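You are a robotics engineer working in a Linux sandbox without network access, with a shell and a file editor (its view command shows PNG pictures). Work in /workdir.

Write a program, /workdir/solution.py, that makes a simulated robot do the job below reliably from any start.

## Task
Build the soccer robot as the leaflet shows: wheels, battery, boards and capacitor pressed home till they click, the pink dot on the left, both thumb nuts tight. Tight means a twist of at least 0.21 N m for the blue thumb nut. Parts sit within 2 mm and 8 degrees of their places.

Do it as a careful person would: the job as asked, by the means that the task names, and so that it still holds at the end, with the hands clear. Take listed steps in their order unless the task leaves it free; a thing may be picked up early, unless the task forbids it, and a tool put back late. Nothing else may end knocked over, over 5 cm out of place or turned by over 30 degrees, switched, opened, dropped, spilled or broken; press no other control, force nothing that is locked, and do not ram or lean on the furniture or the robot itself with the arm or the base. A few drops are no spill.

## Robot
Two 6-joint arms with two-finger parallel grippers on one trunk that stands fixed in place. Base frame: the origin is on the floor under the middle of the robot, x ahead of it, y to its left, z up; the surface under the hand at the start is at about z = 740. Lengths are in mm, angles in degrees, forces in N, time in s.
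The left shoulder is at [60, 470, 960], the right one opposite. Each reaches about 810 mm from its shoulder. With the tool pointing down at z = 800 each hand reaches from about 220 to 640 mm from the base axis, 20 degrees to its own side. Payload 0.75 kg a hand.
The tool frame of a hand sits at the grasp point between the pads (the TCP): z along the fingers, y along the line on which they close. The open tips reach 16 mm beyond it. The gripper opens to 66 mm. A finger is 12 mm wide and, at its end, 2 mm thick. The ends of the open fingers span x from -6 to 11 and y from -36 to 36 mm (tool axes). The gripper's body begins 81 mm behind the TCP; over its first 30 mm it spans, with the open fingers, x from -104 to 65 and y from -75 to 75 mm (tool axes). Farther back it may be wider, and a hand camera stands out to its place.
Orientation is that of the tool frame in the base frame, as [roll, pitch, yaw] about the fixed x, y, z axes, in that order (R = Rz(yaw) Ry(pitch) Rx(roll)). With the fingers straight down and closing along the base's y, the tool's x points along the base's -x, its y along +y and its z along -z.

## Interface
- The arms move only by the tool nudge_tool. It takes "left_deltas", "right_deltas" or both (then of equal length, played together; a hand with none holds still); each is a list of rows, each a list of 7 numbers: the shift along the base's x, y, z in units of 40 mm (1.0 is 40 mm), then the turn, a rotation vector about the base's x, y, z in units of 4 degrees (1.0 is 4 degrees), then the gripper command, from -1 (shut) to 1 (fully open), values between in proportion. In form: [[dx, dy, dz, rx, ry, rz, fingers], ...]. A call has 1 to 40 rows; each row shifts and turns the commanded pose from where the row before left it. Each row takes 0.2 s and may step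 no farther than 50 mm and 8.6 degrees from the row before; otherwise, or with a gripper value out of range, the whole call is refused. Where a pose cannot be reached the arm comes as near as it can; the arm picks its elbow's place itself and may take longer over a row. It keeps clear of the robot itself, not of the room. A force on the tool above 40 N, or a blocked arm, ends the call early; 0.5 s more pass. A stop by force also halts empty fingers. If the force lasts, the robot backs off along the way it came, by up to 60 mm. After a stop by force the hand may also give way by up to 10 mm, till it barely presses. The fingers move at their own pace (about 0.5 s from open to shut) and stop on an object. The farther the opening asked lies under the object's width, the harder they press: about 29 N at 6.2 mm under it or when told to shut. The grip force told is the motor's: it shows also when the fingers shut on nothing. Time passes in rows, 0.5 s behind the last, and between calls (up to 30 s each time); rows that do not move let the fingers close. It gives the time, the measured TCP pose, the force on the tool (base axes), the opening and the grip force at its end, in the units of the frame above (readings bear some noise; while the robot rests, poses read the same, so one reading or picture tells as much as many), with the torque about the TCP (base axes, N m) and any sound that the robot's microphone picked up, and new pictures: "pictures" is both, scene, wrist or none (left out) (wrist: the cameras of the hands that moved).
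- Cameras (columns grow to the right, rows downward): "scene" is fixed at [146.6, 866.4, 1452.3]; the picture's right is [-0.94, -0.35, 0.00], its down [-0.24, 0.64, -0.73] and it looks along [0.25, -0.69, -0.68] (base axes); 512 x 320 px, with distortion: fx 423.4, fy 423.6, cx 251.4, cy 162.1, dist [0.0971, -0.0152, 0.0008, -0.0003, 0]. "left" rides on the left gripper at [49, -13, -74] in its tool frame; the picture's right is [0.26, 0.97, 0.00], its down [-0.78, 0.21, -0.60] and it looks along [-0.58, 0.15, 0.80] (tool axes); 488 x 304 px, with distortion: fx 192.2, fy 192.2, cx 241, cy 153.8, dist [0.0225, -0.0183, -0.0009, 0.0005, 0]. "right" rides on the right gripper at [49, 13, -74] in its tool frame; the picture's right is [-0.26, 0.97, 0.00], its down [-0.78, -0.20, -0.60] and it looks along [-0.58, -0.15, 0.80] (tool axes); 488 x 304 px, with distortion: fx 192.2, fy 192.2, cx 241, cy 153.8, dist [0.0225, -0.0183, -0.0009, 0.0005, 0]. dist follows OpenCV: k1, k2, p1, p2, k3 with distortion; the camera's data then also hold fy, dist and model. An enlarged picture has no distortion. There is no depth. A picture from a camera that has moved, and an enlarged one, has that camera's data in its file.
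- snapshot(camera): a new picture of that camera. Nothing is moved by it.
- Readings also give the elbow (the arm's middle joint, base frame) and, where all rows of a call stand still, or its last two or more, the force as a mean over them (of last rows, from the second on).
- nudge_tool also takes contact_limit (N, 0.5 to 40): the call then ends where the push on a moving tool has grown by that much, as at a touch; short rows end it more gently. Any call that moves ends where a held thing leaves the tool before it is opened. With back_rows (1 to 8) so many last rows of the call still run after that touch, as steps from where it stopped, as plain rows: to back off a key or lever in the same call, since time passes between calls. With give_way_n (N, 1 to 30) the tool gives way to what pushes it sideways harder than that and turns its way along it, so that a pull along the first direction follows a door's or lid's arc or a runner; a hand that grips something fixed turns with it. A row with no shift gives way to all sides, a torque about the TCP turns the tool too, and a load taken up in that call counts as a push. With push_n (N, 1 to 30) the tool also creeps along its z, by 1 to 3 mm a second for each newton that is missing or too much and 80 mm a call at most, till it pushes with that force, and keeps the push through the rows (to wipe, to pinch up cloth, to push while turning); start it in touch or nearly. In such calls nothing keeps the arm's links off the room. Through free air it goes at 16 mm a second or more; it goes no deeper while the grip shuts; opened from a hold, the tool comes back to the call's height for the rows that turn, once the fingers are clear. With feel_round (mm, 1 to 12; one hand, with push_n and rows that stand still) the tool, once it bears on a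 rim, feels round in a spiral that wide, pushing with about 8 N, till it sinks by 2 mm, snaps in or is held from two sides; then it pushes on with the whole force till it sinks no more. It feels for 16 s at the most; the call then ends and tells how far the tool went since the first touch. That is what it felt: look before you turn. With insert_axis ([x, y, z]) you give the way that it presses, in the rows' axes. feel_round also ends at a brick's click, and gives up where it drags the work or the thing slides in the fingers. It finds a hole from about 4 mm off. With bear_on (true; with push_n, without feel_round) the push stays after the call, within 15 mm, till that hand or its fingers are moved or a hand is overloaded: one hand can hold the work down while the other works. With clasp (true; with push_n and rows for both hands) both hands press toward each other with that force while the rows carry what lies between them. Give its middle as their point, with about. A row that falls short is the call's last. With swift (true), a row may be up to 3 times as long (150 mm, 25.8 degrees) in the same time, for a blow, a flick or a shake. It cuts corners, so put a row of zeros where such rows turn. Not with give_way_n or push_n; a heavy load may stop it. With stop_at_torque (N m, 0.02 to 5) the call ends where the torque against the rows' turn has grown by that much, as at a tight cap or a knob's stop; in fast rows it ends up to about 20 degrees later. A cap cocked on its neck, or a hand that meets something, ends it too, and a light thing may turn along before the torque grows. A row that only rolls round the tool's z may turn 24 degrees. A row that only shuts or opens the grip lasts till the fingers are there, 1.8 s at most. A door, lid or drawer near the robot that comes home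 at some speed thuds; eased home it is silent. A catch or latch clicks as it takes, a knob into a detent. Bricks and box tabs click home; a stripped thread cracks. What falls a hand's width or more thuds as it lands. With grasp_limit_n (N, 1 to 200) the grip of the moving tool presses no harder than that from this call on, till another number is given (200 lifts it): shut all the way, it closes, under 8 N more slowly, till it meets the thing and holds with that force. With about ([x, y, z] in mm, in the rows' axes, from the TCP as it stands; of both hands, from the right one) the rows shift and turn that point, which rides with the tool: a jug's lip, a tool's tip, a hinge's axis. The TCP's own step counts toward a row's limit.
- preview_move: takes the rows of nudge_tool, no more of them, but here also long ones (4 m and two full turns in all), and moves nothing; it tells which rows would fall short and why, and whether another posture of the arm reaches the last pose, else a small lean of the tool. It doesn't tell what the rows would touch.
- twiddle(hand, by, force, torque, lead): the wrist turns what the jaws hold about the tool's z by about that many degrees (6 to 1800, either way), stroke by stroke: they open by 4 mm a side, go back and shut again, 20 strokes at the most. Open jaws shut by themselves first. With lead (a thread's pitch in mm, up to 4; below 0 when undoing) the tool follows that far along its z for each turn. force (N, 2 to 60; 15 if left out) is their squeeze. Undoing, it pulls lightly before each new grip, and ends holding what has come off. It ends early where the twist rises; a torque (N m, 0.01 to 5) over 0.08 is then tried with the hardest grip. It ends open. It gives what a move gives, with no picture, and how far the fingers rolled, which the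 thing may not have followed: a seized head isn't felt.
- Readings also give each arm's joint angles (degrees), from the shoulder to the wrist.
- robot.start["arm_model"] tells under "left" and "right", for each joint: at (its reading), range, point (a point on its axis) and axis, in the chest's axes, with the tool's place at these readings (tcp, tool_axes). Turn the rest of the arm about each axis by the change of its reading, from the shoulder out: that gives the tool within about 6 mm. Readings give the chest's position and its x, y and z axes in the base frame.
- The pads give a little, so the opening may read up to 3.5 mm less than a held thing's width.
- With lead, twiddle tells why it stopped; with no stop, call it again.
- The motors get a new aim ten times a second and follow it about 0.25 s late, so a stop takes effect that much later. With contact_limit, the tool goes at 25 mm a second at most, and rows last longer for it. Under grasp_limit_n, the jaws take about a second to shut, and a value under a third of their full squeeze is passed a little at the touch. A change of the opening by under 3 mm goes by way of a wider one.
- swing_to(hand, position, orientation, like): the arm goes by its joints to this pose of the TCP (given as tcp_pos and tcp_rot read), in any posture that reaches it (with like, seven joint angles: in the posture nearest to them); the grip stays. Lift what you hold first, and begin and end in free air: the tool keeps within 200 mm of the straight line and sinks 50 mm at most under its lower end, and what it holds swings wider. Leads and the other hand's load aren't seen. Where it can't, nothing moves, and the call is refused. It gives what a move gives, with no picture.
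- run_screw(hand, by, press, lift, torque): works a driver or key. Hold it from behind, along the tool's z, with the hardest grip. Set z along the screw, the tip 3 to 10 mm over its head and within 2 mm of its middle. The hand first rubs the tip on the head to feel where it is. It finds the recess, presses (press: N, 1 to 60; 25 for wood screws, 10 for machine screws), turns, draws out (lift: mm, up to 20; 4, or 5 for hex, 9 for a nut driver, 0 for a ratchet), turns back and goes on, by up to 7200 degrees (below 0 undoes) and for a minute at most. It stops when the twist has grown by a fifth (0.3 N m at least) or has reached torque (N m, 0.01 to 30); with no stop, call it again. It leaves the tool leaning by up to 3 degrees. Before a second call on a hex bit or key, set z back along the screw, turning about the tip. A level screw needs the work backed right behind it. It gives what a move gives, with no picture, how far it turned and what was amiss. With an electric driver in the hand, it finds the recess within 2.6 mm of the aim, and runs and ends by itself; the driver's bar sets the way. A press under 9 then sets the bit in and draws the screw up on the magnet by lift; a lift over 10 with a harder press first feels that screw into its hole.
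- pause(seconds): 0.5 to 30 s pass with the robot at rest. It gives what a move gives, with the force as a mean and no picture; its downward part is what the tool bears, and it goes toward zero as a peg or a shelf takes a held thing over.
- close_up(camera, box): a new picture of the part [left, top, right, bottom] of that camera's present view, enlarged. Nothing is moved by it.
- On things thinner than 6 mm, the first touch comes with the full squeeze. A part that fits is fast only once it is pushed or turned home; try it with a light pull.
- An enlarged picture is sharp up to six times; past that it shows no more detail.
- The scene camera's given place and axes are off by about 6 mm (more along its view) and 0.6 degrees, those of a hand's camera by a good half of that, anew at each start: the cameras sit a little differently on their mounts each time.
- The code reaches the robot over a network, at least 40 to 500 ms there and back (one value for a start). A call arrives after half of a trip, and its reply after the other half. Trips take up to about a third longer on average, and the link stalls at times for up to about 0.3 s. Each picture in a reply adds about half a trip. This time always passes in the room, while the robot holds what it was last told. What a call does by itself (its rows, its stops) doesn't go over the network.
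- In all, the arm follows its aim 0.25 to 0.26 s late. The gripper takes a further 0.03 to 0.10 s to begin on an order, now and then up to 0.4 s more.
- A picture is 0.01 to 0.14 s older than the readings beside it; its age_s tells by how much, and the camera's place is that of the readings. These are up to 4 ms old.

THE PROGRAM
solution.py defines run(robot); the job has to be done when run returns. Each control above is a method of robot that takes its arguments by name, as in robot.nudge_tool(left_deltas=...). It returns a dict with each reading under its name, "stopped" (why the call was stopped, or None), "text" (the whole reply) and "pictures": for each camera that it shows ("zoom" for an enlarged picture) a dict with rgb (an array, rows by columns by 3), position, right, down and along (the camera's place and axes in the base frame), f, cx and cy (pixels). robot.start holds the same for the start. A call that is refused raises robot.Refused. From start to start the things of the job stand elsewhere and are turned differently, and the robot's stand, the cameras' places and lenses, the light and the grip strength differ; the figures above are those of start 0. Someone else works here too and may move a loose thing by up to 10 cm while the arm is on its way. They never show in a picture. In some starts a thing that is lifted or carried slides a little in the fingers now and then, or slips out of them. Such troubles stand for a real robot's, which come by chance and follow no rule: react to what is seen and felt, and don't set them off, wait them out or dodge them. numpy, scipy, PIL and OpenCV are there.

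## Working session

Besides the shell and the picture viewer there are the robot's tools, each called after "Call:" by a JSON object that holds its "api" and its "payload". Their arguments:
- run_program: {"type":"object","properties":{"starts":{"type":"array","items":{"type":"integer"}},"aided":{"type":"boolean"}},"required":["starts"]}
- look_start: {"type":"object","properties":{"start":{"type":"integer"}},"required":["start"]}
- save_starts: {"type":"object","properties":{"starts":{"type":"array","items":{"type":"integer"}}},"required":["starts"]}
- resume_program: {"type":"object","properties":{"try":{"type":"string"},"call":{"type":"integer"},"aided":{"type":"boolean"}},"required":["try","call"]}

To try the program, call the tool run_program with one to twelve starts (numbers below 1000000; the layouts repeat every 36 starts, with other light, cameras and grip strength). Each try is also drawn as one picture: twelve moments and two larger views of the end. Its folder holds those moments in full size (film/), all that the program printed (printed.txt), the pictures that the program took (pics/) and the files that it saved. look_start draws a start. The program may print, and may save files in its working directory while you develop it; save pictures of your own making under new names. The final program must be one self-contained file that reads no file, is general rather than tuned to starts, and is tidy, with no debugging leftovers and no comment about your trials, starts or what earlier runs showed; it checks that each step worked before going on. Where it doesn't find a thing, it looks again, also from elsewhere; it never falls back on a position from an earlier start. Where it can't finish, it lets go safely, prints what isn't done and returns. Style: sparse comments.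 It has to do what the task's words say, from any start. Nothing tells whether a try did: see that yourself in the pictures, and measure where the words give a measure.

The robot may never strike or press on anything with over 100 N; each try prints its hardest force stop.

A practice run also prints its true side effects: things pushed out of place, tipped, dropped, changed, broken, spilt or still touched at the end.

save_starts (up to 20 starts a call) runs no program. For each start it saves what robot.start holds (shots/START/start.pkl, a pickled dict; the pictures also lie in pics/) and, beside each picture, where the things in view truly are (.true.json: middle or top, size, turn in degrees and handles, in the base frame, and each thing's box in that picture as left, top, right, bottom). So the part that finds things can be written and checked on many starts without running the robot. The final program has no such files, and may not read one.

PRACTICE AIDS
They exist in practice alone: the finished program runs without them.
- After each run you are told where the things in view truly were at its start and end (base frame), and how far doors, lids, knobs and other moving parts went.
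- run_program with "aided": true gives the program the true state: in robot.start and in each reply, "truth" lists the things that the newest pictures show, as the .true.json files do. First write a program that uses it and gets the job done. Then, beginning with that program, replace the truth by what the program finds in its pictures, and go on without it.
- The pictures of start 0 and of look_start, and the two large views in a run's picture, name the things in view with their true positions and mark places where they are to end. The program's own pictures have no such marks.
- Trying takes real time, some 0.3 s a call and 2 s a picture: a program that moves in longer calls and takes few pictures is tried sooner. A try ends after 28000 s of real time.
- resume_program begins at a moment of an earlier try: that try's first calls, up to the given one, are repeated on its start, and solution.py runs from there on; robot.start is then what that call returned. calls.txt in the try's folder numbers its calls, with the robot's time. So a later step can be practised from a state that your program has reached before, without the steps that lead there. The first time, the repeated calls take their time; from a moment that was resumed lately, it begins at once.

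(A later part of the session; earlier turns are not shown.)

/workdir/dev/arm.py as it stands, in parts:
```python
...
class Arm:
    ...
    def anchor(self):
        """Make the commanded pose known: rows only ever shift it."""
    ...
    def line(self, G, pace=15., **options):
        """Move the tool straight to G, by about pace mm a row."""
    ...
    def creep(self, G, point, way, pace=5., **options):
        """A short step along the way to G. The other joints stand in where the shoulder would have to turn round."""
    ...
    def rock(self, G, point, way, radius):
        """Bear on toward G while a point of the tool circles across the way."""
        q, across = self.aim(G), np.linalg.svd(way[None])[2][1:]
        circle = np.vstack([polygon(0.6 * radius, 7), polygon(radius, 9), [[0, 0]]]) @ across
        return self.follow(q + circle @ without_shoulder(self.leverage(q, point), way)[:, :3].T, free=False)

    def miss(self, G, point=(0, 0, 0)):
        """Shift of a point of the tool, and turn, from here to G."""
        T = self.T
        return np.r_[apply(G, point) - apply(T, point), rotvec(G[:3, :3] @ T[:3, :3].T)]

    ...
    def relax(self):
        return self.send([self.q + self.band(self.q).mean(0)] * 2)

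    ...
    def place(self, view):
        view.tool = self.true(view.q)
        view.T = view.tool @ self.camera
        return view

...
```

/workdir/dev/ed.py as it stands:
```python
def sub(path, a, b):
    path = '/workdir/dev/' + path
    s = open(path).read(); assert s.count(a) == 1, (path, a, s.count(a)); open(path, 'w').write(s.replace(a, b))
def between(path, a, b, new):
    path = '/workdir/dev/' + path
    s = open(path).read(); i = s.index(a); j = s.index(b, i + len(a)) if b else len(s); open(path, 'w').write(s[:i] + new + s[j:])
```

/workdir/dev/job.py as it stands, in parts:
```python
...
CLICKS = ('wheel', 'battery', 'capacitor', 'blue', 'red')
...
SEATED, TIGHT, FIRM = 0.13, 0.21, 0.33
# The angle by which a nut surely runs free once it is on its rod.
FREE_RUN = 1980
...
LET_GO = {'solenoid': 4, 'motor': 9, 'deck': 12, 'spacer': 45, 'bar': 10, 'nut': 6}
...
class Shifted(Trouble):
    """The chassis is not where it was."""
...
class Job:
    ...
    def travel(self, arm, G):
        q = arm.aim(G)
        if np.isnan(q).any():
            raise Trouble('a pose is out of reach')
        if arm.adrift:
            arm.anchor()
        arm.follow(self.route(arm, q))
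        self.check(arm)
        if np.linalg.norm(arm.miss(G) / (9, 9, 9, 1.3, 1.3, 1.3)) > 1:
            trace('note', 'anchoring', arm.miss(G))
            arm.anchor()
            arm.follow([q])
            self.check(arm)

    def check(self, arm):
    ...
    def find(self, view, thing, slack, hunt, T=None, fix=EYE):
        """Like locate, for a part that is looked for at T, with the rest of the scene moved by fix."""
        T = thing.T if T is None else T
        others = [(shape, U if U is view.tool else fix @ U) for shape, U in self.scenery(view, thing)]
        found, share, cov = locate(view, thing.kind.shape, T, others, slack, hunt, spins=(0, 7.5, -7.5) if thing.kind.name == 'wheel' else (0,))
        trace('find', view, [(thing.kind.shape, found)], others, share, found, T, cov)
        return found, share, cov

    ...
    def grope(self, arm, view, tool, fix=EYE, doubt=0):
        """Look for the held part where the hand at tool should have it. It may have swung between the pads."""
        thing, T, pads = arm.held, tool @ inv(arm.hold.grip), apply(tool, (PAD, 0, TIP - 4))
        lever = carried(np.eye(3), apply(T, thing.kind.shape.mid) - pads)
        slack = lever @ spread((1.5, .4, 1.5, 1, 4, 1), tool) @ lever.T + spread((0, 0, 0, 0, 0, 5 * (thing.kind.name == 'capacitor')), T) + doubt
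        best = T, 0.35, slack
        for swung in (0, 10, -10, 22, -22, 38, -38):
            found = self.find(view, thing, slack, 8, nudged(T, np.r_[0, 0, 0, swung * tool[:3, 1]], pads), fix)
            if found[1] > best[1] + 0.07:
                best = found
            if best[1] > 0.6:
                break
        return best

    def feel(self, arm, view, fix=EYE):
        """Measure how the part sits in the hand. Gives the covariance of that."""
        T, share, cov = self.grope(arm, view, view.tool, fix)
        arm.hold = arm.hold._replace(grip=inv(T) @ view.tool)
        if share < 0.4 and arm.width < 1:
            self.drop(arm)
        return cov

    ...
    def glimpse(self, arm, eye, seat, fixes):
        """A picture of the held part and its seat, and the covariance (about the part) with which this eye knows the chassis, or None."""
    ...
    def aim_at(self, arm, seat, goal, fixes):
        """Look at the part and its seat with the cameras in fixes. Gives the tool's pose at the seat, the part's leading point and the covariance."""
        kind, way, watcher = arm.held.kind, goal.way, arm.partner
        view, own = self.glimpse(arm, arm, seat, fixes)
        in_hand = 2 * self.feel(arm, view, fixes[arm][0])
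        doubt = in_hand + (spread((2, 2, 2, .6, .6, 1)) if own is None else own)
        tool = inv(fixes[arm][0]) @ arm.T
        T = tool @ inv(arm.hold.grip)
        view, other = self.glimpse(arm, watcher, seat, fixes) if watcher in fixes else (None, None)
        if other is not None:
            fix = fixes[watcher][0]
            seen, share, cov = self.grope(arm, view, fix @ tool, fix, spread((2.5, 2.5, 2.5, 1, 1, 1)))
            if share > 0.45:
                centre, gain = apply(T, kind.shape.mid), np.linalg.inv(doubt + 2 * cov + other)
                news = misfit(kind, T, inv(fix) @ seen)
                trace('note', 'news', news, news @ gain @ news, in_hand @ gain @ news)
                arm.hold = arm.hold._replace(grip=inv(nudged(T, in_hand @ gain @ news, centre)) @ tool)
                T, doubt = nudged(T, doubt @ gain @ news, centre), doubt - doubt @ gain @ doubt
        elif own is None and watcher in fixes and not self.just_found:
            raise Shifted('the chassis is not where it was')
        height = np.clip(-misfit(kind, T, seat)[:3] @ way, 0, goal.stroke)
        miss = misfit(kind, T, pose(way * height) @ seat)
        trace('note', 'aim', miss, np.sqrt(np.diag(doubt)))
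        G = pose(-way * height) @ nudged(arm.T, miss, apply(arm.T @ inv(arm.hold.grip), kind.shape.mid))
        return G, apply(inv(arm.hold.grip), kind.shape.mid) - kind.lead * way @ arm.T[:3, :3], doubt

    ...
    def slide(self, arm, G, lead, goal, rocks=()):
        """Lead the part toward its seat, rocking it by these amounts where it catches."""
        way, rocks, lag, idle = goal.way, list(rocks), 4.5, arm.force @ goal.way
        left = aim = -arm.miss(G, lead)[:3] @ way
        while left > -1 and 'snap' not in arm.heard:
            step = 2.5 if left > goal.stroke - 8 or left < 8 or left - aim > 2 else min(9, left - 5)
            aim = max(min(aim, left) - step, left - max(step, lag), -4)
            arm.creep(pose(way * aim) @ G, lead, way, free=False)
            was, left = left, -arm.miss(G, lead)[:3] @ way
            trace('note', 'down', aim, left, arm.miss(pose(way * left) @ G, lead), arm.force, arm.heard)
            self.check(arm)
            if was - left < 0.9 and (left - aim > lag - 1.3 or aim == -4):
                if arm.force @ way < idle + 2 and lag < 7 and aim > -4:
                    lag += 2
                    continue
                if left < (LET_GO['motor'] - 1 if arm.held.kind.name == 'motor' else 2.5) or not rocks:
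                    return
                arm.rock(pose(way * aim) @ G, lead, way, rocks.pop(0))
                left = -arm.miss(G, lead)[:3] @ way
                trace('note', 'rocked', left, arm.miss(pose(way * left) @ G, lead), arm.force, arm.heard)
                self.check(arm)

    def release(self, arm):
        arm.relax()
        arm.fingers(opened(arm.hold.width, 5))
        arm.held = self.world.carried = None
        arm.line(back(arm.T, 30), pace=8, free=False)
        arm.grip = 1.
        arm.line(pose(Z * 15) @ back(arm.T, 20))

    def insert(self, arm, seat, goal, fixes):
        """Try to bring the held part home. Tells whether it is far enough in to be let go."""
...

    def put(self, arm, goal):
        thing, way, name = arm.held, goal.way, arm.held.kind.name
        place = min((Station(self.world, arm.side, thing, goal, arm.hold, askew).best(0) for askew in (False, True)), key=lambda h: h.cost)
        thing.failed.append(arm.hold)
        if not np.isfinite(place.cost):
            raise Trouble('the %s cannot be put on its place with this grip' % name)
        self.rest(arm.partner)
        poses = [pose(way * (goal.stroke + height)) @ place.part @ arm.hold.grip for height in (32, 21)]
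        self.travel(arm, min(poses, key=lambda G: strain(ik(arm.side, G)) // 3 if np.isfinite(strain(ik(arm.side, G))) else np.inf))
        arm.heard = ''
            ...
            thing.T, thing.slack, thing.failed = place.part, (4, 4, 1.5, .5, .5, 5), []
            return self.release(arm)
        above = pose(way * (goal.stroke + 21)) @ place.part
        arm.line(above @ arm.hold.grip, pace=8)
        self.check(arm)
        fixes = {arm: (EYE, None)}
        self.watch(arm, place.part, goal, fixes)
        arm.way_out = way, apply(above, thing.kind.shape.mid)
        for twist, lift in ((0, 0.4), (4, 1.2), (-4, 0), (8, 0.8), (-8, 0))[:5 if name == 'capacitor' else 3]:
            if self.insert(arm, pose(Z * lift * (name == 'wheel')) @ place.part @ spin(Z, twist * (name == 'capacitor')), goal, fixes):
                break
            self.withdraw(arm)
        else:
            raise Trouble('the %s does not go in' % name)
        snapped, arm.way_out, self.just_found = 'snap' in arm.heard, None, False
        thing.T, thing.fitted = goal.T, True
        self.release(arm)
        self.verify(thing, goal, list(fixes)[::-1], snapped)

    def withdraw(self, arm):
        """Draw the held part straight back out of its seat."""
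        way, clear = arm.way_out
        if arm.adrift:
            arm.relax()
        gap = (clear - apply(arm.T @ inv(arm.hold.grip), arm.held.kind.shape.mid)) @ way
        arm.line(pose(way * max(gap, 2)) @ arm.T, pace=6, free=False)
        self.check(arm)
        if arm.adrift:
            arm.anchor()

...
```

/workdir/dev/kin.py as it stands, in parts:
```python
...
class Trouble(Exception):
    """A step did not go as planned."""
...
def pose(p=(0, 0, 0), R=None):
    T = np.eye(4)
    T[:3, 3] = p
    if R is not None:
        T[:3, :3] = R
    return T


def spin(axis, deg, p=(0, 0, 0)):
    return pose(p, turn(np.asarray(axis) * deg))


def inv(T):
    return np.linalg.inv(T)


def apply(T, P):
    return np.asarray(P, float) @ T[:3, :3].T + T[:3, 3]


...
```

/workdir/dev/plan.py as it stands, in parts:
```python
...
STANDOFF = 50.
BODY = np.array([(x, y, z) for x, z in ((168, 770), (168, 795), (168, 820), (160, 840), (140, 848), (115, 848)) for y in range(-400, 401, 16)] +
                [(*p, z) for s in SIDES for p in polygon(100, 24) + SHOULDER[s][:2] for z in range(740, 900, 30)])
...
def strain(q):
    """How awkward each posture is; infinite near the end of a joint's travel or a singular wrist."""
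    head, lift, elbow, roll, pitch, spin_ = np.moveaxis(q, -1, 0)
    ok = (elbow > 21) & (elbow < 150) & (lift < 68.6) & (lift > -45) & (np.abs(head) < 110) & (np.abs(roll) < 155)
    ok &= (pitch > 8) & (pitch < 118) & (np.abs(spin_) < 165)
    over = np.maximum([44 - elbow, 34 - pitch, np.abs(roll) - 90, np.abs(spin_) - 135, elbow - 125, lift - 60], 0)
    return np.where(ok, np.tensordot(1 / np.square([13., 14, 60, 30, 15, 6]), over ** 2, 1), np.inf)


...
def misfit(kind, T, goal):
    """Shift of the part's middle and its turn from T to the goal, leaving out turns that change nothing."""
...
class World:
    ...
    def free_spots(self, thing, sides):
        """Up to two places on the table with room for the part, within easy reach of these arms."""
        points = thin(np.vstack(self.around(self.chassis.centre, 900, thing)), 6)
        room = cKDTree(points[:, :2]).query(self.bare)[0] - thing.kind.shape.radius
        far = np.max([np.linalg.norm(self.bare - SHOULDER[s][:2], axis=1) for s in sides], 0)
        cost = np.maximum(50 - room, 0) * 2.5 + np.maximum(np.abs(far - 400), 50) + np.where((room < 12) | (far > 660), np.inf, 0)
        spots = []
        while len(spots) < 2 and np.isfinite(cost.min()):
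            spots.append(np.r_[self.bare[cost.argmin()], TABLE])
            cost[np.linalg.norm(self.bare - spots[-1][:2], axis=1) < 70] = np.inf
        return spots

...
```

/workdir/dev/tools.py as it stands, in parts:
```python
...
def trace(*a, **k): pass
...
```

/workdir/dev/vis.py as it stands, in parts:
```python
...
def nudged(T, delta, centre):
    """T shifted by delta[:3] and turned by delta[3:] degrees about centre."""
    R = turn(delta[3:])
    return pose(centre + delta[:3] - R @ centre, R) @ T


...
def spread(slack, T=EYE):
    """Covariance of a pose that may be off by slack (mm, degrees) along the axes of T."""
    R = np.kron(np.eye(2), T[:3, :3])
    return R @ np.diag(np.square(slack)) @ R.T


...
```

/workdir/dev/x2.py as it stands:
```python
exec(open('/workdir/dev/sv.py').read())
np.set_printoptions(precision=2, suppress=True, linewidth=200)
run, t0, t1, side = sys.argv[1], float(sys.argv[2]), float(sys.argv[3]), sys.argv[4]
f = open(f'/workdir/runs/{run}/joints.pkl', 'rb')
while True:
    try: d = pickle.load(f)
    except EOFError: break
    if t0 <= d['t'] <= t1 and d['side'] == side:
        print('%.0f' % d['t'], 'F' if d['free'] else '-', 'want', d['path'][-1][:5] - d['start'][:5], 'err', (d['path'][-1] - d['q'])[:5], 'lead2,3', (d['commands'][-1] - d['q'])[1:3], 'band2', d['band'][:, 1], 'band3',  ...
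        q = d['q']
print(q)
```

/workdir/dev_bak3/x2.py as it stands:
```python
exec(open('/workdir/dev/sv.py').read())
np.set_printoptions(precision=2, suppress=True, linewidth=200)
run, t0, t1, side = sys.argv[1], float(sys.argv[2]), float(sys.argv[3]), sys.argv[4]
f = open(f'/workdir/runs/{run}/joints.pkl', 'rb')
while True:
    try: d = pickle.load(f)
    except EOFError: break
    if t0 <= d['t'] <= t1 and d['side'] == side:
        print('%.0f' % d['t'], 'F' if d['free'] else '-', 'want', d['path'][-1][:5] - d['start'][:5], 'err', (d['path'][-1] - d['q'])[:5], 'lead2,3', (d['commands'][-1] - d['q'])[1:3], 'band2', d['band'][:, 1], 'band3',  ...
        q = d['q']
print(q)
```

View /workdir/v/m.png

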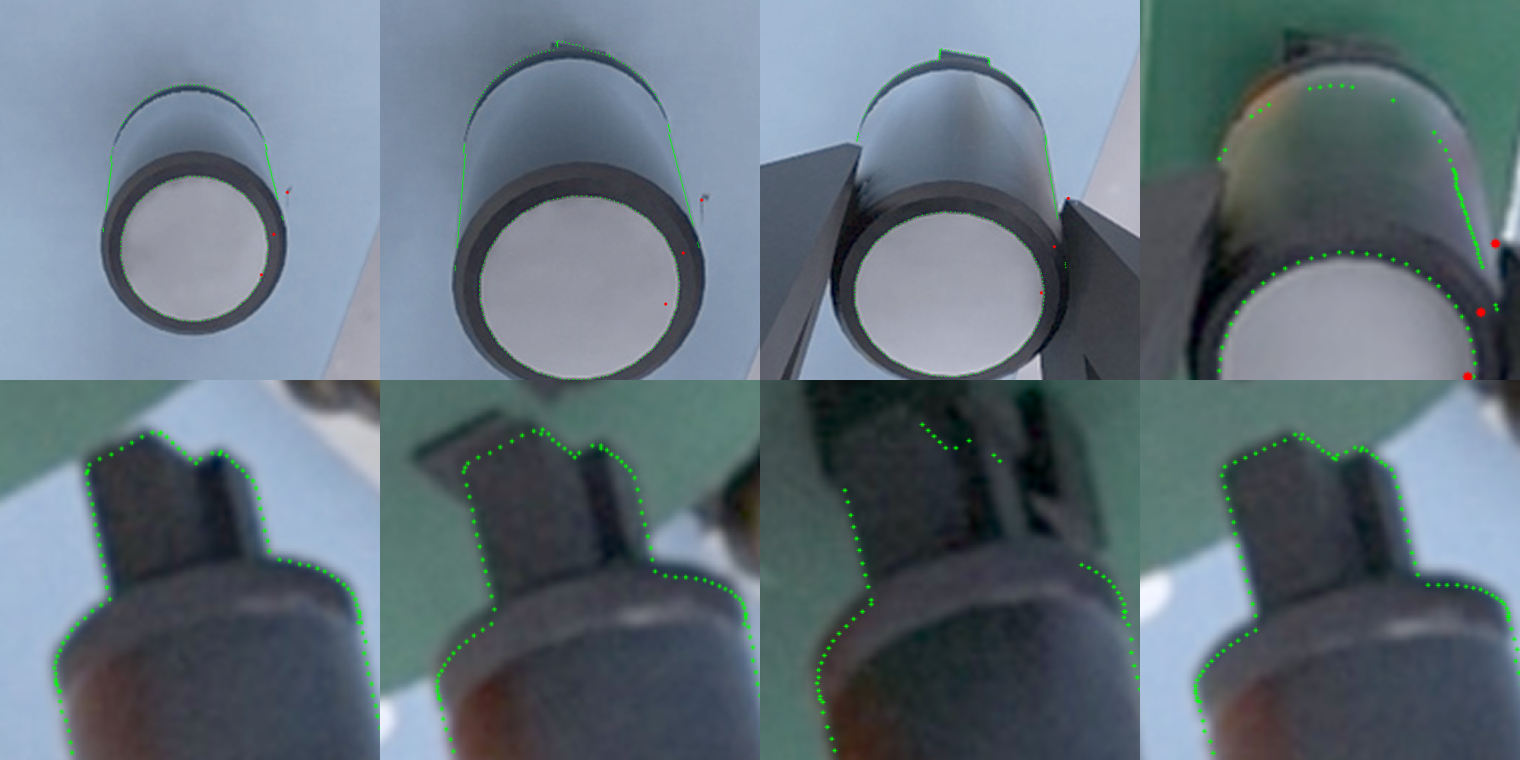

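```bash
cd /workdir; W=150 ./tl 044_start86 1147 1184 "sight\|news\|find"; ./py dev/x2.py 044_start86 1172 1190 left;  W=150 ./tl 044_start91 964 1040 "sight\|news\|find"; W=150 ./tl 044_start86 500 546 "sight\|news\|find" | tail -22
```

```text
1147 WAY wheel left 2.8 True None [-0.6 -0.1 -0.8 10 1.9 15. ]
1156 aim [11.8 -15.2 1.1 0.2 0.2 -0.1] [1.5 1.3 1.2 1.1 0.9 1.2]
1156 watch 15 1.6 (np.float64(1.6), np.float64(0.7), array([-21., 163., -95.]))
1164 aim [12.7 -15.1 1.7 -0.6 -0.4 0.6] [0.3 0.8 0.5 0.5 0.4 0.6]
1167 near 10.8 [-1.1 -0.8 0.5] [-0.2 0.1 0 ] [-5.1 4.5 4.2]
1167 aim [5.9 -10.4 0.4 0 0 0.4] [0.3 0.7 0.5 0.5 0.4 0.6]
1169 near 5.3 [-0.8 -0.6 -0.5] [-0.2 0 0 ] [-4.8 5.2 3.8]
1171 near 1.4 [0.4 0.3 0.7] [-0.2 0.3 0.1] [-5.1 6.3 5.9]
1172 down 8.9 10.9 [0.1 0.1 2.5 -0.3 0 0.1] [-11.2 10.3 5.6] 
1173 down 6.4 10.7 [0.1 0.1 3.9 -0.7 -0.4 0.4] [-13.2 17.7 8.2] 
1178 rocked 10.8 [0.3 0.2 4.4 -0.9 -0.3 0 ] [-1.2 5.4 -1.5] 
1179 down 6.3 10.9 [0.3 0.2 4. -1. -0.3 0.5] [-9.1 10.5 -3.5] 
1179 aim [1.1 -0.9 4.3 1. 0.7 -0.5] [0.3 0.6 0.4 0.6 0.4 0.6]
1179 left 11.4 [0.3 0.2 4.2 1. 0.7 -0.5] [-9.1 10.5 -3.5] 
1181 down 8.9 11.6 [0.2 0.1 4. -0.5 -0.5 0 ] [-5.6 5.4 -6. ] 
1183 down 7.1 11.4 [0.2 0.1 4.5 -0.8 -0.4 0 ] [-8.1 11.3 -3.4] 
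1184 down 4.9 11.0 [0.2 0.1 4.9 -1.4 -0.4 0.3] [-9.7 14. -1.5] 
1173 - want [-0.09  0.09 -0.86  0.65 -0.24] err [-0.21 -0.07 -0.4  -1.06  0.12] lead2,3 [-0.57 -1.03] band2 [-2.55 -0.5 ] band3 [-0.63  0.12] [-13.  18.   8.]
1178 - want [-0.21 -0.07 -0.4  -1.06  0.12] err [ 0.07 -0.01 -0.58  0.1   0.49] lead2,3 [-1.69 -0.46] band2 [-2.55 -0.5 ] band3 [-0.63  0.12] [-1.  5. -2.]
1179 - want [ 0.02 -0.06 -0.6   0.1   0.32] err [-0.17 -0.04 -0.4  -1.23  0.23] lead2,3 [-2.59 -1.03] band2 [-2.55 -0.5 ] band3 [-0.63  0.12] [-9. 10. -4.]
1181 - want [ 0.03 -0.72 -1.24  5.24 -1.74] err [-0.05 -0.26 -0.21 -0.33  0.11] lead2,3 [-2.82 -0.84] band2 [-2.55 -0.5 ] band3 [-0.63  0.12] [-6.  5. -6.]
1183 - want [-0.12 -0.08 -0.63 -0.05 -0.04] err [ 0.03 -0.06 -0.5  -0.25  0.46] lead2,3 [-2.63 -1.13] band2 [-2.56 -0.5 ] band3 [-0.63  0.12] [-8. 11. -3.]
1184 - want [-0.26 -0.06 -0.95  0.05 -0.36] err [-0.22 -0.07 -0.57 -1.38  0.14] lead2,3 [-2.64 -1.2 ] band2 [-2.56 -0.5 ] band3 [-0.63  0.12] [-10.  14.  -2.]
1189 - want [-0.02  0.15 -0.63 -1.34  0.78] err [-0.03 -0.61 -0.38 -0.81  0.05] lead2,3 [-1.12 -0.26] band2 [-2.57 -0.5 ] band3 [-0.63  0.12] [-4.  3.  0.]
[ -40.67   34.13  115.17 -119.11   26.43  112.36]
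964 WAY wheel right 4.7 True None [0.6 0.3 -0.8 -8.3 -4.6 16. ]
974 aim [10.3 17.3 -0.1 -0.3 0.2 -0.2] [2.6 1.5 1.8 1.2 1.1 1.2]
974 watch 13 2.6 (np.float64(2.0), np.float64(0.8), array([-31., -161., -96.]))
985 aim [9.9 17.3 0.4 0.1 -0.1 -0.2] [0.4 0.9 0.6 0.6 0.4 0.6]
988 near 11.2 [-0.6 0.4 0.2] [-0.1 0 -0.2] [-4.4 -4. 4.2]
988 aim [7. 10.4 -0.3 0.2 -0.1 -0.1] [0.4 0.9 0.6 0.6 0.4 0.6]
991 near 4.8 [-0.3 0.2 -1.2] [-0.1 0 -0.2] [-5.8 -5.3 4.1]
992 near 1.8 [0.7 -0.5 0.9] [0 -0.1 -0.3] [-5.6 -4.4 3.2]
993 down 9.3 10.9 [0.1 0 2.2 0.2 -0.3 -0.1] [-6.3 -6. 6. ] 
994 down 6.8 10.3 [0.3 -0.2 2.9 0.1 -0.6 -0.2] [-13. -13.3 6.7] 
999 rocked 9.9 [-0.7 0.4 3.3 0.7 -0.6 0.1] [-4.4 -5.6 -3.5] 
1000 down 5.4 9.8 [-0.7 0.5 3.3 1. -0.3 -0.4] [-9.3 -12. -1.6] 
1000 aim [0.6 0.1 2.6 -2.3 1.6 0.4] [0.3 0.7 0.5 0.7 0.5 0.6]
1000 left 10.4 [0.3 -0.2 2.2 -2.3 1.6 0.4] [-9.3 -12. -1.6] 
1003 down 7.9 10.9 [0.8 -0.5 3.2 0.2 -0.5 -0.3] [-4. -6.1 -6.3] 
1004 down 6.4 10.6 [0.4 -0.3 3.3 0.5 -0.5 -0.3] [-8.9 -10 -2.6] 
1006 down 4.1 9.9 [0.3 -0.2 4.3 1. -0.7 -0.2] [-11.8 -13.8 -2.6] 
1011 rocked 5.9 [1. -0.7 1.7 0.6 -0.4 0.1] [-4.9 -4.4 -5.5] 
1012 down 1.6 5.8 [0.7 -0.5 2.9 1.3 -0.5 0.1] [-4.9 -7.7 -5.7] 
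1014 down -0.7 5.4 [0.7 -0.5 3.5 1.7 -0.8 0.2] [-8.8 -10.6 -4.7] 
1015 down -3.1 4.0 [0.5 -0.3 6.6 1.2 -0.9 -0.3] [-15.8 -13.2 7.8] 
1017 down -4 2.8 [0.3 -0.2 8.2 1.1 -0.7 -0.6] [-11.4 -13. 3.7] 
1018 down -4 2.2 [0.6 -0.4 9. 1.5 -0.6 -0.9] [-7.1 -10 -8.3] 
1018 aim [0.1 -0.1 9. -17.5 11.9 2.4] [0.4 0.7 0.5 0.7 0.6 0.6]
1018 left 2.8 [-0.2 0.1 6.1 -17.5 11.9 2.4] [-7.1 -10 -8.3] 
1024 aim [11.3 17.3 9.1 -17.4 11.9 2.3] [0.4 0.8 0.5 0.6 0.4 0.5]
1027 near 12.0 [0.5 -0.4 -0.2] [-0.2 -0.4 -0.2] [0.3 -0.8 -4.7]
1027 aim [6.3 9.4 -0.4 0.3 -0.2 -0.1] [0.3 0.5 0.4 0.5 0.4 0.5]
1030 near 6.5 [1.2 -0.8 -1.2] [-0.1 1.2 0.3] [7.7 4.8 -3.8]
1031 near 1.9 [0 0 -1.] [-0.2 0.1 0 ] [-7.8 -4.4 1.9]
1032 down 9.4 9.3 [-0.1 0 -0.4 0.1 0.1 -0.2] [-7.5 -4.7 1.3] 
1033 down 6.8 9.1 [0.9 -0.6 1.4 0.2 -0.5 -0.3] [-9.6 -7.8 2.1] 
1034 down 4.6 8.5 [0.1 -0.1 3.1 0.6 -0.8 -0.5] [-12.4 -9.8 1.1] 
1040 rocked 7.6 [1. -0.7 2. 0.2 -0.6 -0.3] [-5.7 -4.3 -6.3] 
502 after [-1.2 -1.1 3.3 8. -5.4 0.3] [0.5 0.3 0.9 3.6 5. 1.2]
518 after [-2.2 -1.5 5.3 6.8 -4.6 -0.3] [0.4 0.5 0.6 6.4 9.3 1.8]
532 after [-2.1 -0.6 6. 7.7 -5.3 -0.2] [0.4 0.7 0.4 10.3 15.1 3.1]
545 after [-2.5 -1.4 5.6 8.5 -5.8 -0.8] [0.7 0.3 0.3 10.4 15.3 3.2]
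545 TROUBLE the motor does not sit in its place
545 WAY motor right 1.1 True None [1. 0 0 -8.6 0 22.5]
```

```bash
cd /workdir; cat > /tmp/a.py <<'EOF'
import glob,re,sys
import numpy as np
want=sys.argv[1]; stroke=float(sys.argv[2])
def arr(s): return np.array([float(x) for x in s.split()])
for f in sorted(glob.glob('/workdir/runs/04[234]_start*/log.txt')):
    part=None; cur=None
    def flush():
        global cur
        if cur and cur['d']:
            d=cur['d']; m=min(d,key=lambda r:abs(r[0]-stroke-0.5))
            print(f[14:26], cur['t'], cur['side'][0], 'near', cur['near'], 'mouth %.1f'%m[0], m[1], 'seq', ' '.join(cur['seq']))
        cur=None
    for l in open(f, errors='ignore'):
        w=l.split()
        if len(w)<3: continue
        if w[1]=='WAY': flush(); part=w[2] if w[5]=='True' else None; side=w[3]
        if part!=want: continue
        b=re.findall(r'\[([^\]]*)\]', l)
        if w[1]=='near':
            if cur and cur['d']: flush()
            cur=dict(t=w[0], side=side, near=arr(b[0]), d=[], seq=[])
        if cur is None: continue
        if w[1]=='down': cur['d'].append((float(w[3]), arr(b[0])[:3])); cur['seq'].append('%.0f'%float(w[3]))
        if w[1]=='rocked': cur['seq'].append('R%.0f'%float(w[2]))
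        if w[1]=='push': cur['seq'].append('P'+w[2])
        if w[1]=='left': cur['seq'].append('L%.0f'%float(w[2]))
        if 'heard: snap' in l and '~' in l: cur['seq'].append('SNAP')
    flush()
EOF
./py /tmp/a.py wheel 10 | cut -c1-170
```

```text
042_start37/ 656 l near [-0.  -0.   0.1] mouth 11.0 [ 0.2  0.2 -0. ] seq 11 8 6 4 1 SNAP -0
042_start37/ 714 l near [-0.2  0.2  0.6] mouth 12.3 [ 0.2 -0.2  1. ] seq 12 9 7 4 2 1 1 SNAP 0
042_start37/ 815 r near [ 0.1 -0.1 -0.8] mouth 9.4 [ 0.2 -0.1  0.5] seq 9 7 4 2 SNAP 1
042_start37/ 905 r near [ 0.1  0.1 -0.1] mouth 10.3 [0.2 0.2 0.4] seq 10 7 4 2 1 1 1 L1 SNAP P6
042_start40/ 754 l near [-0.3 -0.2 -0.6] mouth 10.7 [-0.1 -0.1 -0.1] seq 11 8 6 2 SNAP 1
042_start40/ 838 l near [ 0.6 -0.6  0.4] mouth 10.6 [ 1.  -1.   2.2] seq 11 8 5 3 1 2 SNAP 1
042_start40/ 970 r near [-0.1  0.1  0.5] mouth 9.9 [ 0.1 -0.1  0.9] seq 11 10 7 5 2 SNAP 0
042_start40/ 1084 r near [-0.2 -0.2  1.6] mouth 10.5 [0.5 0.5 3.7] seq 10 11 11 R10 6 3 1 0 0 L1 SNAP P6
042_start44/ 758 l near [0.6 0.4 0.1] mouth 10.3 [1.5 1.  1. ] seq 11 10 6 2 SNAP -0
042_start44/ 840 r near [-0.4 -0.4  5. ] mouth 10.4 [-1.2 -1.2  7.3] seq 19 16 14 12 11 11 10 R10 10 L11 12 11 11 R11 11 L11
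042_start44/ 891 r near [-0.9 -0.9  3.6] mouth 10.6 [-2.4 -2.4  5.9] seq 16 15 13 12 11 11 11 R10 11 L11 13 12 11 11 R11 11 L11
042_start44/ 943 r near [-0.5 -0.5  2.4] mouth 10.6 [-3.7 -3.8  3.2] seq 16 13 11 11 11 R11 11 L11 11 11 11 R11 11 L11
043_start85/ 670 l near [-0.  -0.   0.4] mouth 9.9 [0.1 0.1 0.7] seq 10 8 5 2 SNAP 0
043_start85/ 727 l near [ 0.2 -0.2  0.3] mouth 8.9 [ 0.6 -0.6  0.2] seq 9 6 4 2 1 1 SNAP 1
043_start85/ 814 l near [ 0.1 -0.1 -0.3] mouth 11.3 [ 0.3 -0.2  0.4] seq 11 9 6 3 0 0 0 L0 SNAP P6
043_start85/ 915 r near [0.2 0.2 0.8] mouth 10.1 [0.4 0.4 1.1] seq 10 8 5 3 1 1 L1 SNAP P6
044_start108 800 l near [-0.2 -0.2 -0.2] mouth 10.6 [-0.4 -0.3 -0.3] seq 11 8 5 3 SNAP 0
044_start108 866 l near [ 0.3 -0.3  1.3] mouth 11.5 [ 1.2 -1.2  1. ] seq 12 12 12 R5 4 3 2 2 L1 SNAP P6
044_start108 986 r near [-0.2  0.1  0.8] mouth 9.8 [-0.   0.   1.6] seq 12 10 6 4 2 SNAP 0
044_start108 1090 r near [0.5 0.5 0.4] mouth 10.7 [0.5 0.5 0.3] seq 11 9 6 4 2 1 1 1 L1 SNAP P6
044_start75/ 785 l near [0.4 0.3 0. ] mouth 9.3 [-0.2 -0.1  0.2] seq 9 6 4 1 SNAP 0
044_start75/ 854 l near [-0.7  0.7 -0.2] mouth 10.6 [ 0.7 -0.8  0.6] seq 11 11 R6 2 1 1 1 L1 SNAP P6
044_start75/ 956 r near [ 0.8 -0.6  0.4] mouth 11.4 [ 1.3 -0.9  0.3] seq 11 9 6 3 1 SNAP 0
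044_start75/ 1050 r near [-0.4 -0.4 -1.3] mouth 10.4 [ 0.3  0.3 -1.5] seq 11 10 7 6 3 2 2 2 L2 SNAP P6
044_start77/ 798 l near [0.1 0.1 0.5] mouth 10.9 [0.1 0.  0.5] seq 11 8 6 3 SNAP 0
044_start77/ 896 r near [ 0.3 -0.2  0.3] mouth 10.9 [ 0.1 -0.1  1.2] seq 11 8 6 4 1 SNAP -1
044_start77/ 997 r near [-0.4 -0.4  0.8] mouth 10.6 [0.3 0.3 1.4] seq 11 8 7 3 1 1 1 L1 SNAP P6
044_start77/ 1126 l near [ 0.2 -0.2 -0.1] mouth 11.0 [ 1.3 -1.3  0.6] seq 12 11 11 R6 4 2 SNAP 0
044_start78/ 806 l near [ 0.1  0.1 -0.3] mouth 10.2 [0. 0. 0.] seq 10 8 6 3 SNAP 0
044_start78/ 917 r near [ 0.4 -0.3 -0.6] mouth 10.3 [ 0.4 -0.3 -0.4] seq 10 7 4 2 1 1 L2 P6 P9 P12
044_start78/ 939 r near [ 0.2 -0.1 -0.1] mouth 9.4 [ 0.2 -0.2  0.3] seq 9 7 5 2 1 1 SNAP
044_start78/ 1092 r near [  0.4  -0.3 -15.7] mouth 4.4 [ -0.1   0.  -13. ] seq 4 -0 -1 -1 L-1
044_start78/ 1271 r near [  0.9  -0.6 -20.9] mouth -0.8 [  2.8  -1.9 -19.8] seq -1 -6 L-5
044_start79/ 711 l near [ 0.1  0.1 -0.5] mouth 10.7 [0.5 0.3 0.1] seq 11 8 6 3 SNAP 1
044_start79/ 778 l near [-0.1  0.1  0.1] mouth 10.2 [ 0.8 -0.8  2.5] seq 10 8 6 3 1 1 L1 SNAP P6
044_start79/ 868 r near [ 0.6 -0.4 -0. ] mouth 8.2 [ 1.1 -0.8  0. ] seq 8 4 2 SNAP 0
044_start79/ 958 r near [0.1 0.1 0.4] mouth 11.2 [0.8 0.8 1.1] seq 11 10 6 4 2 1 1 1 L1 SNAP P6
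044_start80/ 808 l near [-0.4 -0.3  0.6] mouth 9.2 [-1.1 -0.8  1.1] seq 12 9 7 5 2 1 SNAP -1
044_start80/ 867 r near [ 0.   0.  -0.3] mouth 10.9 [ 0.   0.  -0.1] seq 11 10 6 3 2 1 SNAP 0
044_start80/ 932 r near [-0.4  0.3 -0. ] mouth 7.4 [ 0.4 -0.3 -0.2] seq 7 5 2 SNAP 0
044_start80/ 985 l near [ 0.4 -0.4  0.6] mouth 11.3 [ 1.6 -1.5  1.9] seq 11 9 7 3 2 1 1 L2 SNAP P6
044_start84/ 777 l near [-0.1 -0.1 -0.7] mouth 9.1 [-0.2 -0.2  0.2] seq 9 6 3 1 SNAP -0
044_start84/ 848 l near [ 0.3 -0.3 -0.5] mouth 9.8 [ 0.2 -0.2 -0.6] seq 10 10 10 10 R10 10 10 L10 10 10 10 10 R4 0 0 0 L1 SNAP P6
044_start84/ 991 r near [ 0.6 -0.4 -0.1] mouth 10.6 [ 0.7 -0.5  0.6] seq 11 10 10 R10 10 L11 12 11 11 7 6 4 5 R2 2 L3
044_start84/ 1042 r near [ 0.6 -0.4  0.1] mouth 10.4 [-0.2  0.2  2.3] seq 11 11 R11 10 L10 10 10 11 R7 6 6 5 L4
044_start84/ 1081 r near [ 0.9 -0.6 -0.4] mouth 10.5 [ 1.1 -0.8  2.2] seq 10 10 10 R10 2
044_start84/ 1203 r near [-0.1  0.1  0.1] mouth 10.1 [-0.2  0.2  0.5] seq 10 7 6 3 SNAP 0
044_start84/ 1341 r near [ 0.3  0.3 -0.5] mouth 9.7 [0.7 0.7 0.9] seq 10 7 5 2 2 2 SNAP 1
044_start86/ 1171 l near [0.4 0.3 0.7] mouth 10.7 [0.1 0.1 3.9] seq 11 11 R11 11 L11 12 11 11 R10 10 L10 11 11 6 5 4 3 2 L4
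044_start86/ 1214 l near [ 0.1  0.  -0.3] mouth 11.0 [-0.2 -0.1 -0.1] seq 11 10 10 R9 8 8 7 4 3 3 L5
044_start86/ 1250 l near [0.1 0.1 0.2] mouth 14.4 [-0.5 -0.4 -1.4] seq 15 14 15
044_start86/ 1295 l near [ 0.1 -0.1  0.1] mouth 10.2 [ 0.4 -0.3  0.9] seq 10 8 5 3 1 0 0 0 L0 SNAP P6
044_start86/ 1359 l near [-0.1 -0.  -0.2] mouth 9.8 [-0.6 -0.4  0.8] seq 10 7 6 3 2 SNAP -0
044_start86/ 1419 l near [ 0.9 -0.9  0.6] mouth 9.4 [ 0.3 -0.3 -1.1] seq 9 6 3 2 2 L2 SNAP P6
044_start86/ 1512 r near [0.3 0.3 0.2] mouth 7.9 [0.1 0.2 0.2] seq 8 4 1 1 1 1 L1 SNAP P6
044_start88/ 858 l near [-0.3 -0.2  0.9] mouth 10.3 [-1.3 -0.9  0.4] seq 10 9 6 3 SNAP 0
044_start88/ 926 l near [ 0.2 -0.2  0.2] mouth 9.5 [ 0.6 -0.4  1.4] seq 10 7 4 2 SNAP -0
044_start88/ 1028 r near [-0.  -0.  -0.2] mouth 9.5 [-0.3 -0.3  0.4] seq 10 6 4 2 2 2 1 L2 SNAP P6
044_start88/ 1185 l near [-0.3  0.3 -0.5] mouth 10.2 [-0.1  0.1  0. ] seq 10 8 5 3 2 1 1 L1 SNAP P6
044_start89/ 764 l near [-0.8 -0.6  0.2] mouth 10.2 [-0.1 -0.1  0.6] seq 10 8 5 2 SNAP 1
044_start89/ 820 r near [-0.6  0.4 -0.1] mouth 8.2 [ 0.8 -0.5  0.7] seq 8 5 2 SNAP -0
044_start89/ 919 r near [ 0.6  0.6 -0.1] mouth 11.1 [0.2 0.2 0.4] seq 11 9 6 3 0 0 0 L0 SNAP P6
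044_start89/ 1034 l near [-0.5  0.5 -0.5] mouth 10.4 [ 0.2 -0.2 -0.2] seq 10 8 5 3 2 2 1 L2 SNAP P6
044_start91/ 847 l near [0.7 0.5 0.9] mouth 10.2 [0.8 0.6 0.9] seq 12 10 8 5 2 SNAP 0
044_start91/ 917 r near [-0.3 -0.3 -0.7] mouth 10.3 [0.3 0.3 0.6] seq 13 10 8 6 4 2 2 L2 SNAP P6
044_start91/ 992 r near [ 0.7 -0.5  0.9] mouth 10.6 [ 0.4 -0.3  3.3] seq 11 10 R10 10 L10 11 11 10 R6 6 5 4 3 2 L3
044_start91/ 1031 r near [ 0. -0. -1.] mouth 9.3 [-0.1  0.  -0.4] seq 9 9 8 R8 7 5 5 3 3 L3
044_start91/ 1068 r near [-1.2  0.8 -0.3] mouth 10.4 [-3.5  2.4  0.1] seq 13 12 10 10 R10 10 L10 10 10 10 R9 9 8 7 6 L6
044_start91/ 1171 l near [ 0.4 -0.4  0.5] mouth 10.2 [ 0.5 -0.5  1.5] seq 10 7 4 2 2 1 2 L2 SNAP P6
044_start91/ 1277 r near [ 0.  -0.  -0.3] mouth 10.3 [ 0.6 -0.4  0.2] seq 10 9 6 2 1 SNAP -1
```

```bash
cd /workdir; cat > dev/x.py <<'EOF'
from ed import *
between('job.py',"        best = T, 0.35, slack\n","    def feel(","""        best, top = (T, 0.35, slack), 0.42
        for swung, across, along in SLIPS:
            start = nudged(T, np.r_[tool[:3, :3] @ (across, 0, along), swung * tool[:3, 1]], pads)
            found = self.find(view, thing, slack, 8, start, fix)
            score = found[1] - abs(swung) / 200 - np.hypot(across, along) / 110 - 0.05 * any((swung, across, along))
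            if score > top:
                best, top = found, score
            if best[1] > 0.6:
                break
        return best

""")
sub('job.py','It may have swung between the pads.','It may have swung or slid between the pads.')
sub('job.py',"""# The angle by which""","""# How a part may have moved between the pads: its swing and its shifts along the tool's x and z.
SLIPS = [(a, 0, 0) for a in (0, 10, -10, 22, -22, 38, -38)] + [(0, x, 0) for x in (11, -11, 22, -22)] + [(0, 0, 10), (0, 0, 20)]
# The angle by which""")
sub('job.py',"""        view, own = self.glimpse(arm, arm, seat, fixes)
""","""        known = list(fixes.values())
        view, own = self.glimpse(arm, arm, seat, fixes)
""")
between('job.py',"        if other is not None:\n            fix = fixes[watcher][0]","        height = np.clip(","""        if watcher in fixes and all(a is b for a, b in zip(known, fixes.values())):
            if not self.just_found if own is None and other is None else kind.name == 'motor':
                raise Shifted('the chassis is not where it was')
        if other is not None:
            fix = fixes[watcher][0]
            seen, share, cov = self.grope(arm, view, fix @ tool, fix, spread((2.5, 2.5, 2.5, 1, 1, 1)))
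            centre, gain = apply(T, kind.shape.mid), np.linalg.inv(doubt + 2 * cov + other)
            news = misfit(kind, T, inv(fix) @ seen)
            if share > (0.45 if news @ gain @ news < 60 else 0.7):
                trace('note', 'news', news, news @ gain @ news, in_hand @ gain @ news)
                arm.hold = arm.hold._replace(grip=inv(nudged(T, in_hand @ gain @ news, centre)) @ tool)
                T, doubt = nudged(T, doubt @ gain @ news, centre), doubt - doubt @ gain @ doubt
""")
between('job.py',"        way, rocks, lag, idle = goal.way","    def release(","""        name, way, rocks, idle, aside = arm.held.kind.name, goal.way, list(rocks), arm.force @ goal.way, np.zeros(3)
        lag, most = (3.5, 5) if name == 'wheel' else (4.5, 7)
        left = aim = -arm.miss(G, lead)[:3] @ way
        while left > -1 and 'snap' not in arm.heard:
            step = 2.5 if left > goal.stroke - 8 or left < 8 or left - aim > 2 else min(9, left - 5)
            aim = max(min(aim, left) - step, left - max(step, lag), -4)
            arm.creep(pose(way * aim + aside) @ G, lead, way, free=False)
            was, left = left, -arm.miss(G, lead)[:3] @ way
            off = arm.miss(pose(way * left) @ G, lead)
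            trace('note', 'down', aim, left, off, arm.force, arm.heard)
            self.check(arm)
            if name in CLICKS:
                if left < 2.5 and arm.force @ way > idle + 9:
                    return
                at_mouth = goal.stroke - 2.8 < left < goal.stroke + 2.5 and was - left < 1.5
                aside = np.clip(aside + 0.6 * off[:3], -2.5, 2.5) if at_mouth else aside / 2
            if was - left < 0.9 and (left - aim > lag - 1.3 or aim == -4):
                if arm.force @ way < idle + 2 and lag < most and aim > -4:
                    lag += 2
                    continue
                if left < (LET_GO['motor'] - 1 if name == 'motor' else 2.5) or not rocks:
                    return
                arm.rock(pose(way * aim + aside) @ G, lead, way, rocks.pop(0))
                left = -arm.miss(G, lead)[:3] @ way
                trace('note', 'rocked', left, arm.miss(pose(way * left) @ G, lead), arm.force, arm.heard)
                self.check(arm)

""")
sub('job.py',"""    def put(self, arm, goal):
""","""    def lead_in(self, arm, place, goal, fixes):
        \"\"\"Make several tries at the seat, each aimed a little differently.\"\"\"
        kind = arm.held.kind
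        for twist, lift in ((0, 0.4), (4, 1.2), (-4, 0), (8, 0.8), (-8, 0))[:5 if kind.name == 'capacitor' else 3]:
            if np.linalg.norm(misfit(kind, inv(place.grip), inv(arm.hold.grip)) / (7, 7, 7, 12, 12, 12)) > 1:
                raise Trouble('the %s has moved between the fingers' % kind.name)
            if self.insert(arm, pose(Z * lift * (kind.name == 'wheel')) @ place.part @ spin(Z, twist * (kind.name == 'capacitor')), goal, fixes):
                return
            self.withdraw(arm)
            if 'snap' in arm.heard:
                return
        raise Trouble('the %s does not go in' % kind.name)

    def put(self, arm, goal):
""")
between('job.py',"        for twist, lift in ((0, 0.4), (4, 1.2), (-4, 0), (8, 0.8), (-8, 0))[:5 if name","        snapped, arm.way_out","""        try:
            self.lead_in(arm, place, goal, fixes)
        except Trouble:
            if arm.held:
                self.withdraw(arm)
            if not arm.held or 'snap' not in arm.heard:
                raise
""")
between('job.py','''        """Draw the held part straight back out of its seat."""''',"        if arm.adrift:\n            arm.anchor()\n\n    def measure",'''        """Draw the held part straight back out of its seat, unless it clicks home as the strain goes."""
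        way, clear = arm.way_out
        if arm.adrift:
            arm.relax()
        for most in (3, 200):
            gap = (clear - apply(arm.T @ inv(arm.hold.grip), arm.held.kind.shape.mid)) @ way
            if gap > 2 and 'snap' not in arm.heard:
                arm.line(pose(way * min(gap, most)) @ arm.T, pace=6, free=False)
                self.check(arm)
''')
sub('job.py',"        if arm.adrift:\n            arm.anchor()\n\n    def measure","        if arm.adrift and 'snap' not in arm.heard:\n            arm.anchor()\n\n    def measure")
sub('plan.py',"""over = np.maximum([44 - elbow, 34 - pitch""","""over = np.maximum([44 - elbow, 33 - elbow, 34 - pitch""")
sub('plan.py',"np.square([13., 14, 60","np.square([13., 2.5, 14, 60")
sub('plan.py',"((168, 770), (168, 795), (168, 820), (160, 840), (140, 848), (115, 848))","((172.5, 770), (172.5, 795), (172.5, 822), (163, 843), (141, 852), (115, 852))")
sub('plan.py',"""np.maximum(np.abs(far - 400), 50) + np.where((room < 12) | (far > 660), np.inf, 0)
""","""np.maximum(np.abs(far - 400), 50) + np.where((room < 12) | (far > 660), np.inf, 0)
        cost += np.maximum(300 - self.bare[:, 0], 0)
""")
EOF
cd dev; cat ed.py; python3 x.py; cd ..; cat dev/x3.py; cat dev/dry.py; cat dev/tools.py | head -20
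```

```text
def sub(path, a, b):
    path = '/workdir/dev/' + path
    s = open(path).read(); assert s.count(a) == 1, (path, a, s.count(a)); open(path, 'w').write(s.replace(a, b))
def between(path, a, b, new):
    path = '/workdir/dev/' + path
    s = open(path).read(); i = s.index(a); j = s.index(b, i + len(a)) if b else len(s); open(path, 'w').write(s[:i] + new + s[j:])
exec(open('/workdir/dev/sv.py').read())
def truth(n):
    import json
    for f in glob.glob(f'/workdir/shots/{n % 36}/pics/*scene.true.json') + glob.glob(f'/workdir/shots/{n}/pics/*scene.true.json'):
        return json.load(open(f))
for n in map(int, sys.argv[2:]):
    run = sys.argv[1]; t0 = time.process_time()
    views, C = load(n, run=run); w = world_of(f'{run}_start{n}')
    for t in w.things: t.failed = []
    old = w.things; w.things = [w.chassis]; s = ''
    for name, (count, *_) in MARKS.items():
        f = detect(views, w.things, name, count); w.things += f
        d = [min([np.linalg.norm(t.centre - o.centre) for o in old if o.kind is t.kind] + [999]) for t in f]
        s += ' %s %d/%d %s' % (name[:3], len(f), count, ','.join('%.2f' % t.surety + ('(%s)' % t.centre.round() if e > 6 else '') for t, e in zip(f, d)))
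    w.clutter, w.bare = carve(views, w.things)
    pickle.dump(w.__dict__ | dict(things=[(t.kind.name, t.T, t.fitted) for t in w.things], chassis=None), open(f'/workdir/v/w{n % 36}.pkl', 'wb'))
    print(n, s, 'cpu %.0f' % (time.process_time() - t0), flush=True)
exec(open('/workdir/dev/sv.py').read())
def dry(n, run, names=STEPS):
    views, C = load(n, run=run); w = world_of(f'{run}_start{n}')
    for t in w.things: t.failed = []
    if run == '042': w.clutter, w.bare = carve(views, w.things)
    else:
        w.things = [w.chassis]
        for name, (count, *_) in MARKS.items(): w.things += detect(views, w.things, name, count)
        w.clutter, w.bare = carve(views, w.things)
    pickle.dump(w.__dict__ | dict(things=[(t.kind.name, t.T, t.fitted) for t in w.things], chassis=None), open(f'/workdir/v/w{n % 36}.pkl', 'wb'))
def wload(k):
    d = pickle.load(open(f'/workdir/v/w{k}.pkl', 'rb')); w = World(); vars(w).update(d); w.things = [Thing(KINDS[n], T) for n, T, f in d['things']]
    w.chassis = w.things[0]; w.chassis.fitted = True
    w.meeting_point = np.array([50 + 0.6 * w.chassis.T[0, 3], 0, 950.]); return w
def play(k, last='nut'):
    w = wload(k); out = []; t0 = time.process_time()
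    for t in hemmed_in(w):
        way = aside(w, t); out.append('aside-%s(%.0f)' % (t.kind.name, way.cost))
        if way.thing: t.T = way.goal.T
    for name in STEPS:
        while w.goals(name) and w.loose(name):
            s = ''; hold = None; thing = None
            for it in range(8):
                way = choose(w, [thing] if hold else w.loose(name), w.goals(name), hold)
                if not way.thing: s += 'FAIL'; thing = thing or w.loose(name)[0]; thing.T, thing.fitted = w.goals(name)[0].T, True; break
                thing = way.thing
                if not hold:
                    s += '%s%.0f' % (way.hold.side[0].upper(), way.cost); hold = way.hold
                    if way.goal and not way.goal.final: s += 'p'; thing.T = way.goal.T; hold = None
                elif way.taker: s += 'h'; hold = way.taker
                elif not way.goal.final: s += 'p'; thing.T = way.goal.T; hold = None
                else:
                    place = min((Station(w, hold.side, thing, way.goal, hold, askew).best(0) for askew in (False, True)), key=lambda h: h.cost)
                    up = misfit(thing.kind, way.goal.T, place.part)
                    s += '/%.0f' % place.cost + ('^%.0f' % up[2] if up[2] > 1 else '') + ('t%d' % np.degrees(np.arccos(-(place.part @ hold.grip)[2, 2])) if name == 'motor' else '')
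                    thing.T, thing.fitted = way.goal.T, True; break
            else: s += 'LOOP'; thing.T, thing.fitted = w.goals(name)[0].T, True
            out.append(name[:3] + ':' + s)
        if name == last: break
    print(k, w.chassis.T[:2, 3].round(), ' '.join(out), 'cpu %.0f' % (time.process_time() - t0), flush=True)
if __name__ == '__main__':
    if sys.argv[1] == 'prep':
        for n in map(int, sys.argv[3:]): dry(n, sys.argv[2])
    else:
        for k in map(int, sys.argv[2:]): play(k, sys.argv[1])
import pickle, glob, sys, time, json
def trace(*a, **k): pass
for f in ('kin', 'vis', 'parts', 'arm', 'plan', 'find', 'job'):
    exec(compile(open(f'/workdir/dev/{f}.py').read(), f'/workdir/dev/{f}.py', 'exec'))
np.set_printoptions(precision=2, suppress=True, linewidth=200)

def overlay(view, things, k=2, others=(), text=''):
    im = cv2.resize(view.rgb[..., ::-1], None, fx=k, fy=k, interpolation=cv2.INTER_CUBIC)
    im = (255 * (im / 255.) ** 0.7).astype(np.uint8)
    for i, (shape, T) in enumerate(things):
        e = Edges(view, shape, T, list(others) + things[:i] + things[i + 1:], gap=3, most=3000)
        if not len(e.P): continue
        _, uv, _, off, q = e.search(T, 2., 1.)
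        for p, o, qq in zip(uv, off, q):
            x, y = ((p + .5) * k - .5).round().astype(int)
            im[y:y + 1 + (k > 1), x:x + 1 + (k > 1)] = (0, 255, 0) if qq > .25 and abs(o) < 1.3 else (0, 0, 255)
    cv2.putText(im, text, (3, 13), 0, 0.45, (0, 255, 255), 1)
    return im

def sheet(ims, cols, out='/workdir/v/m.png'):
```

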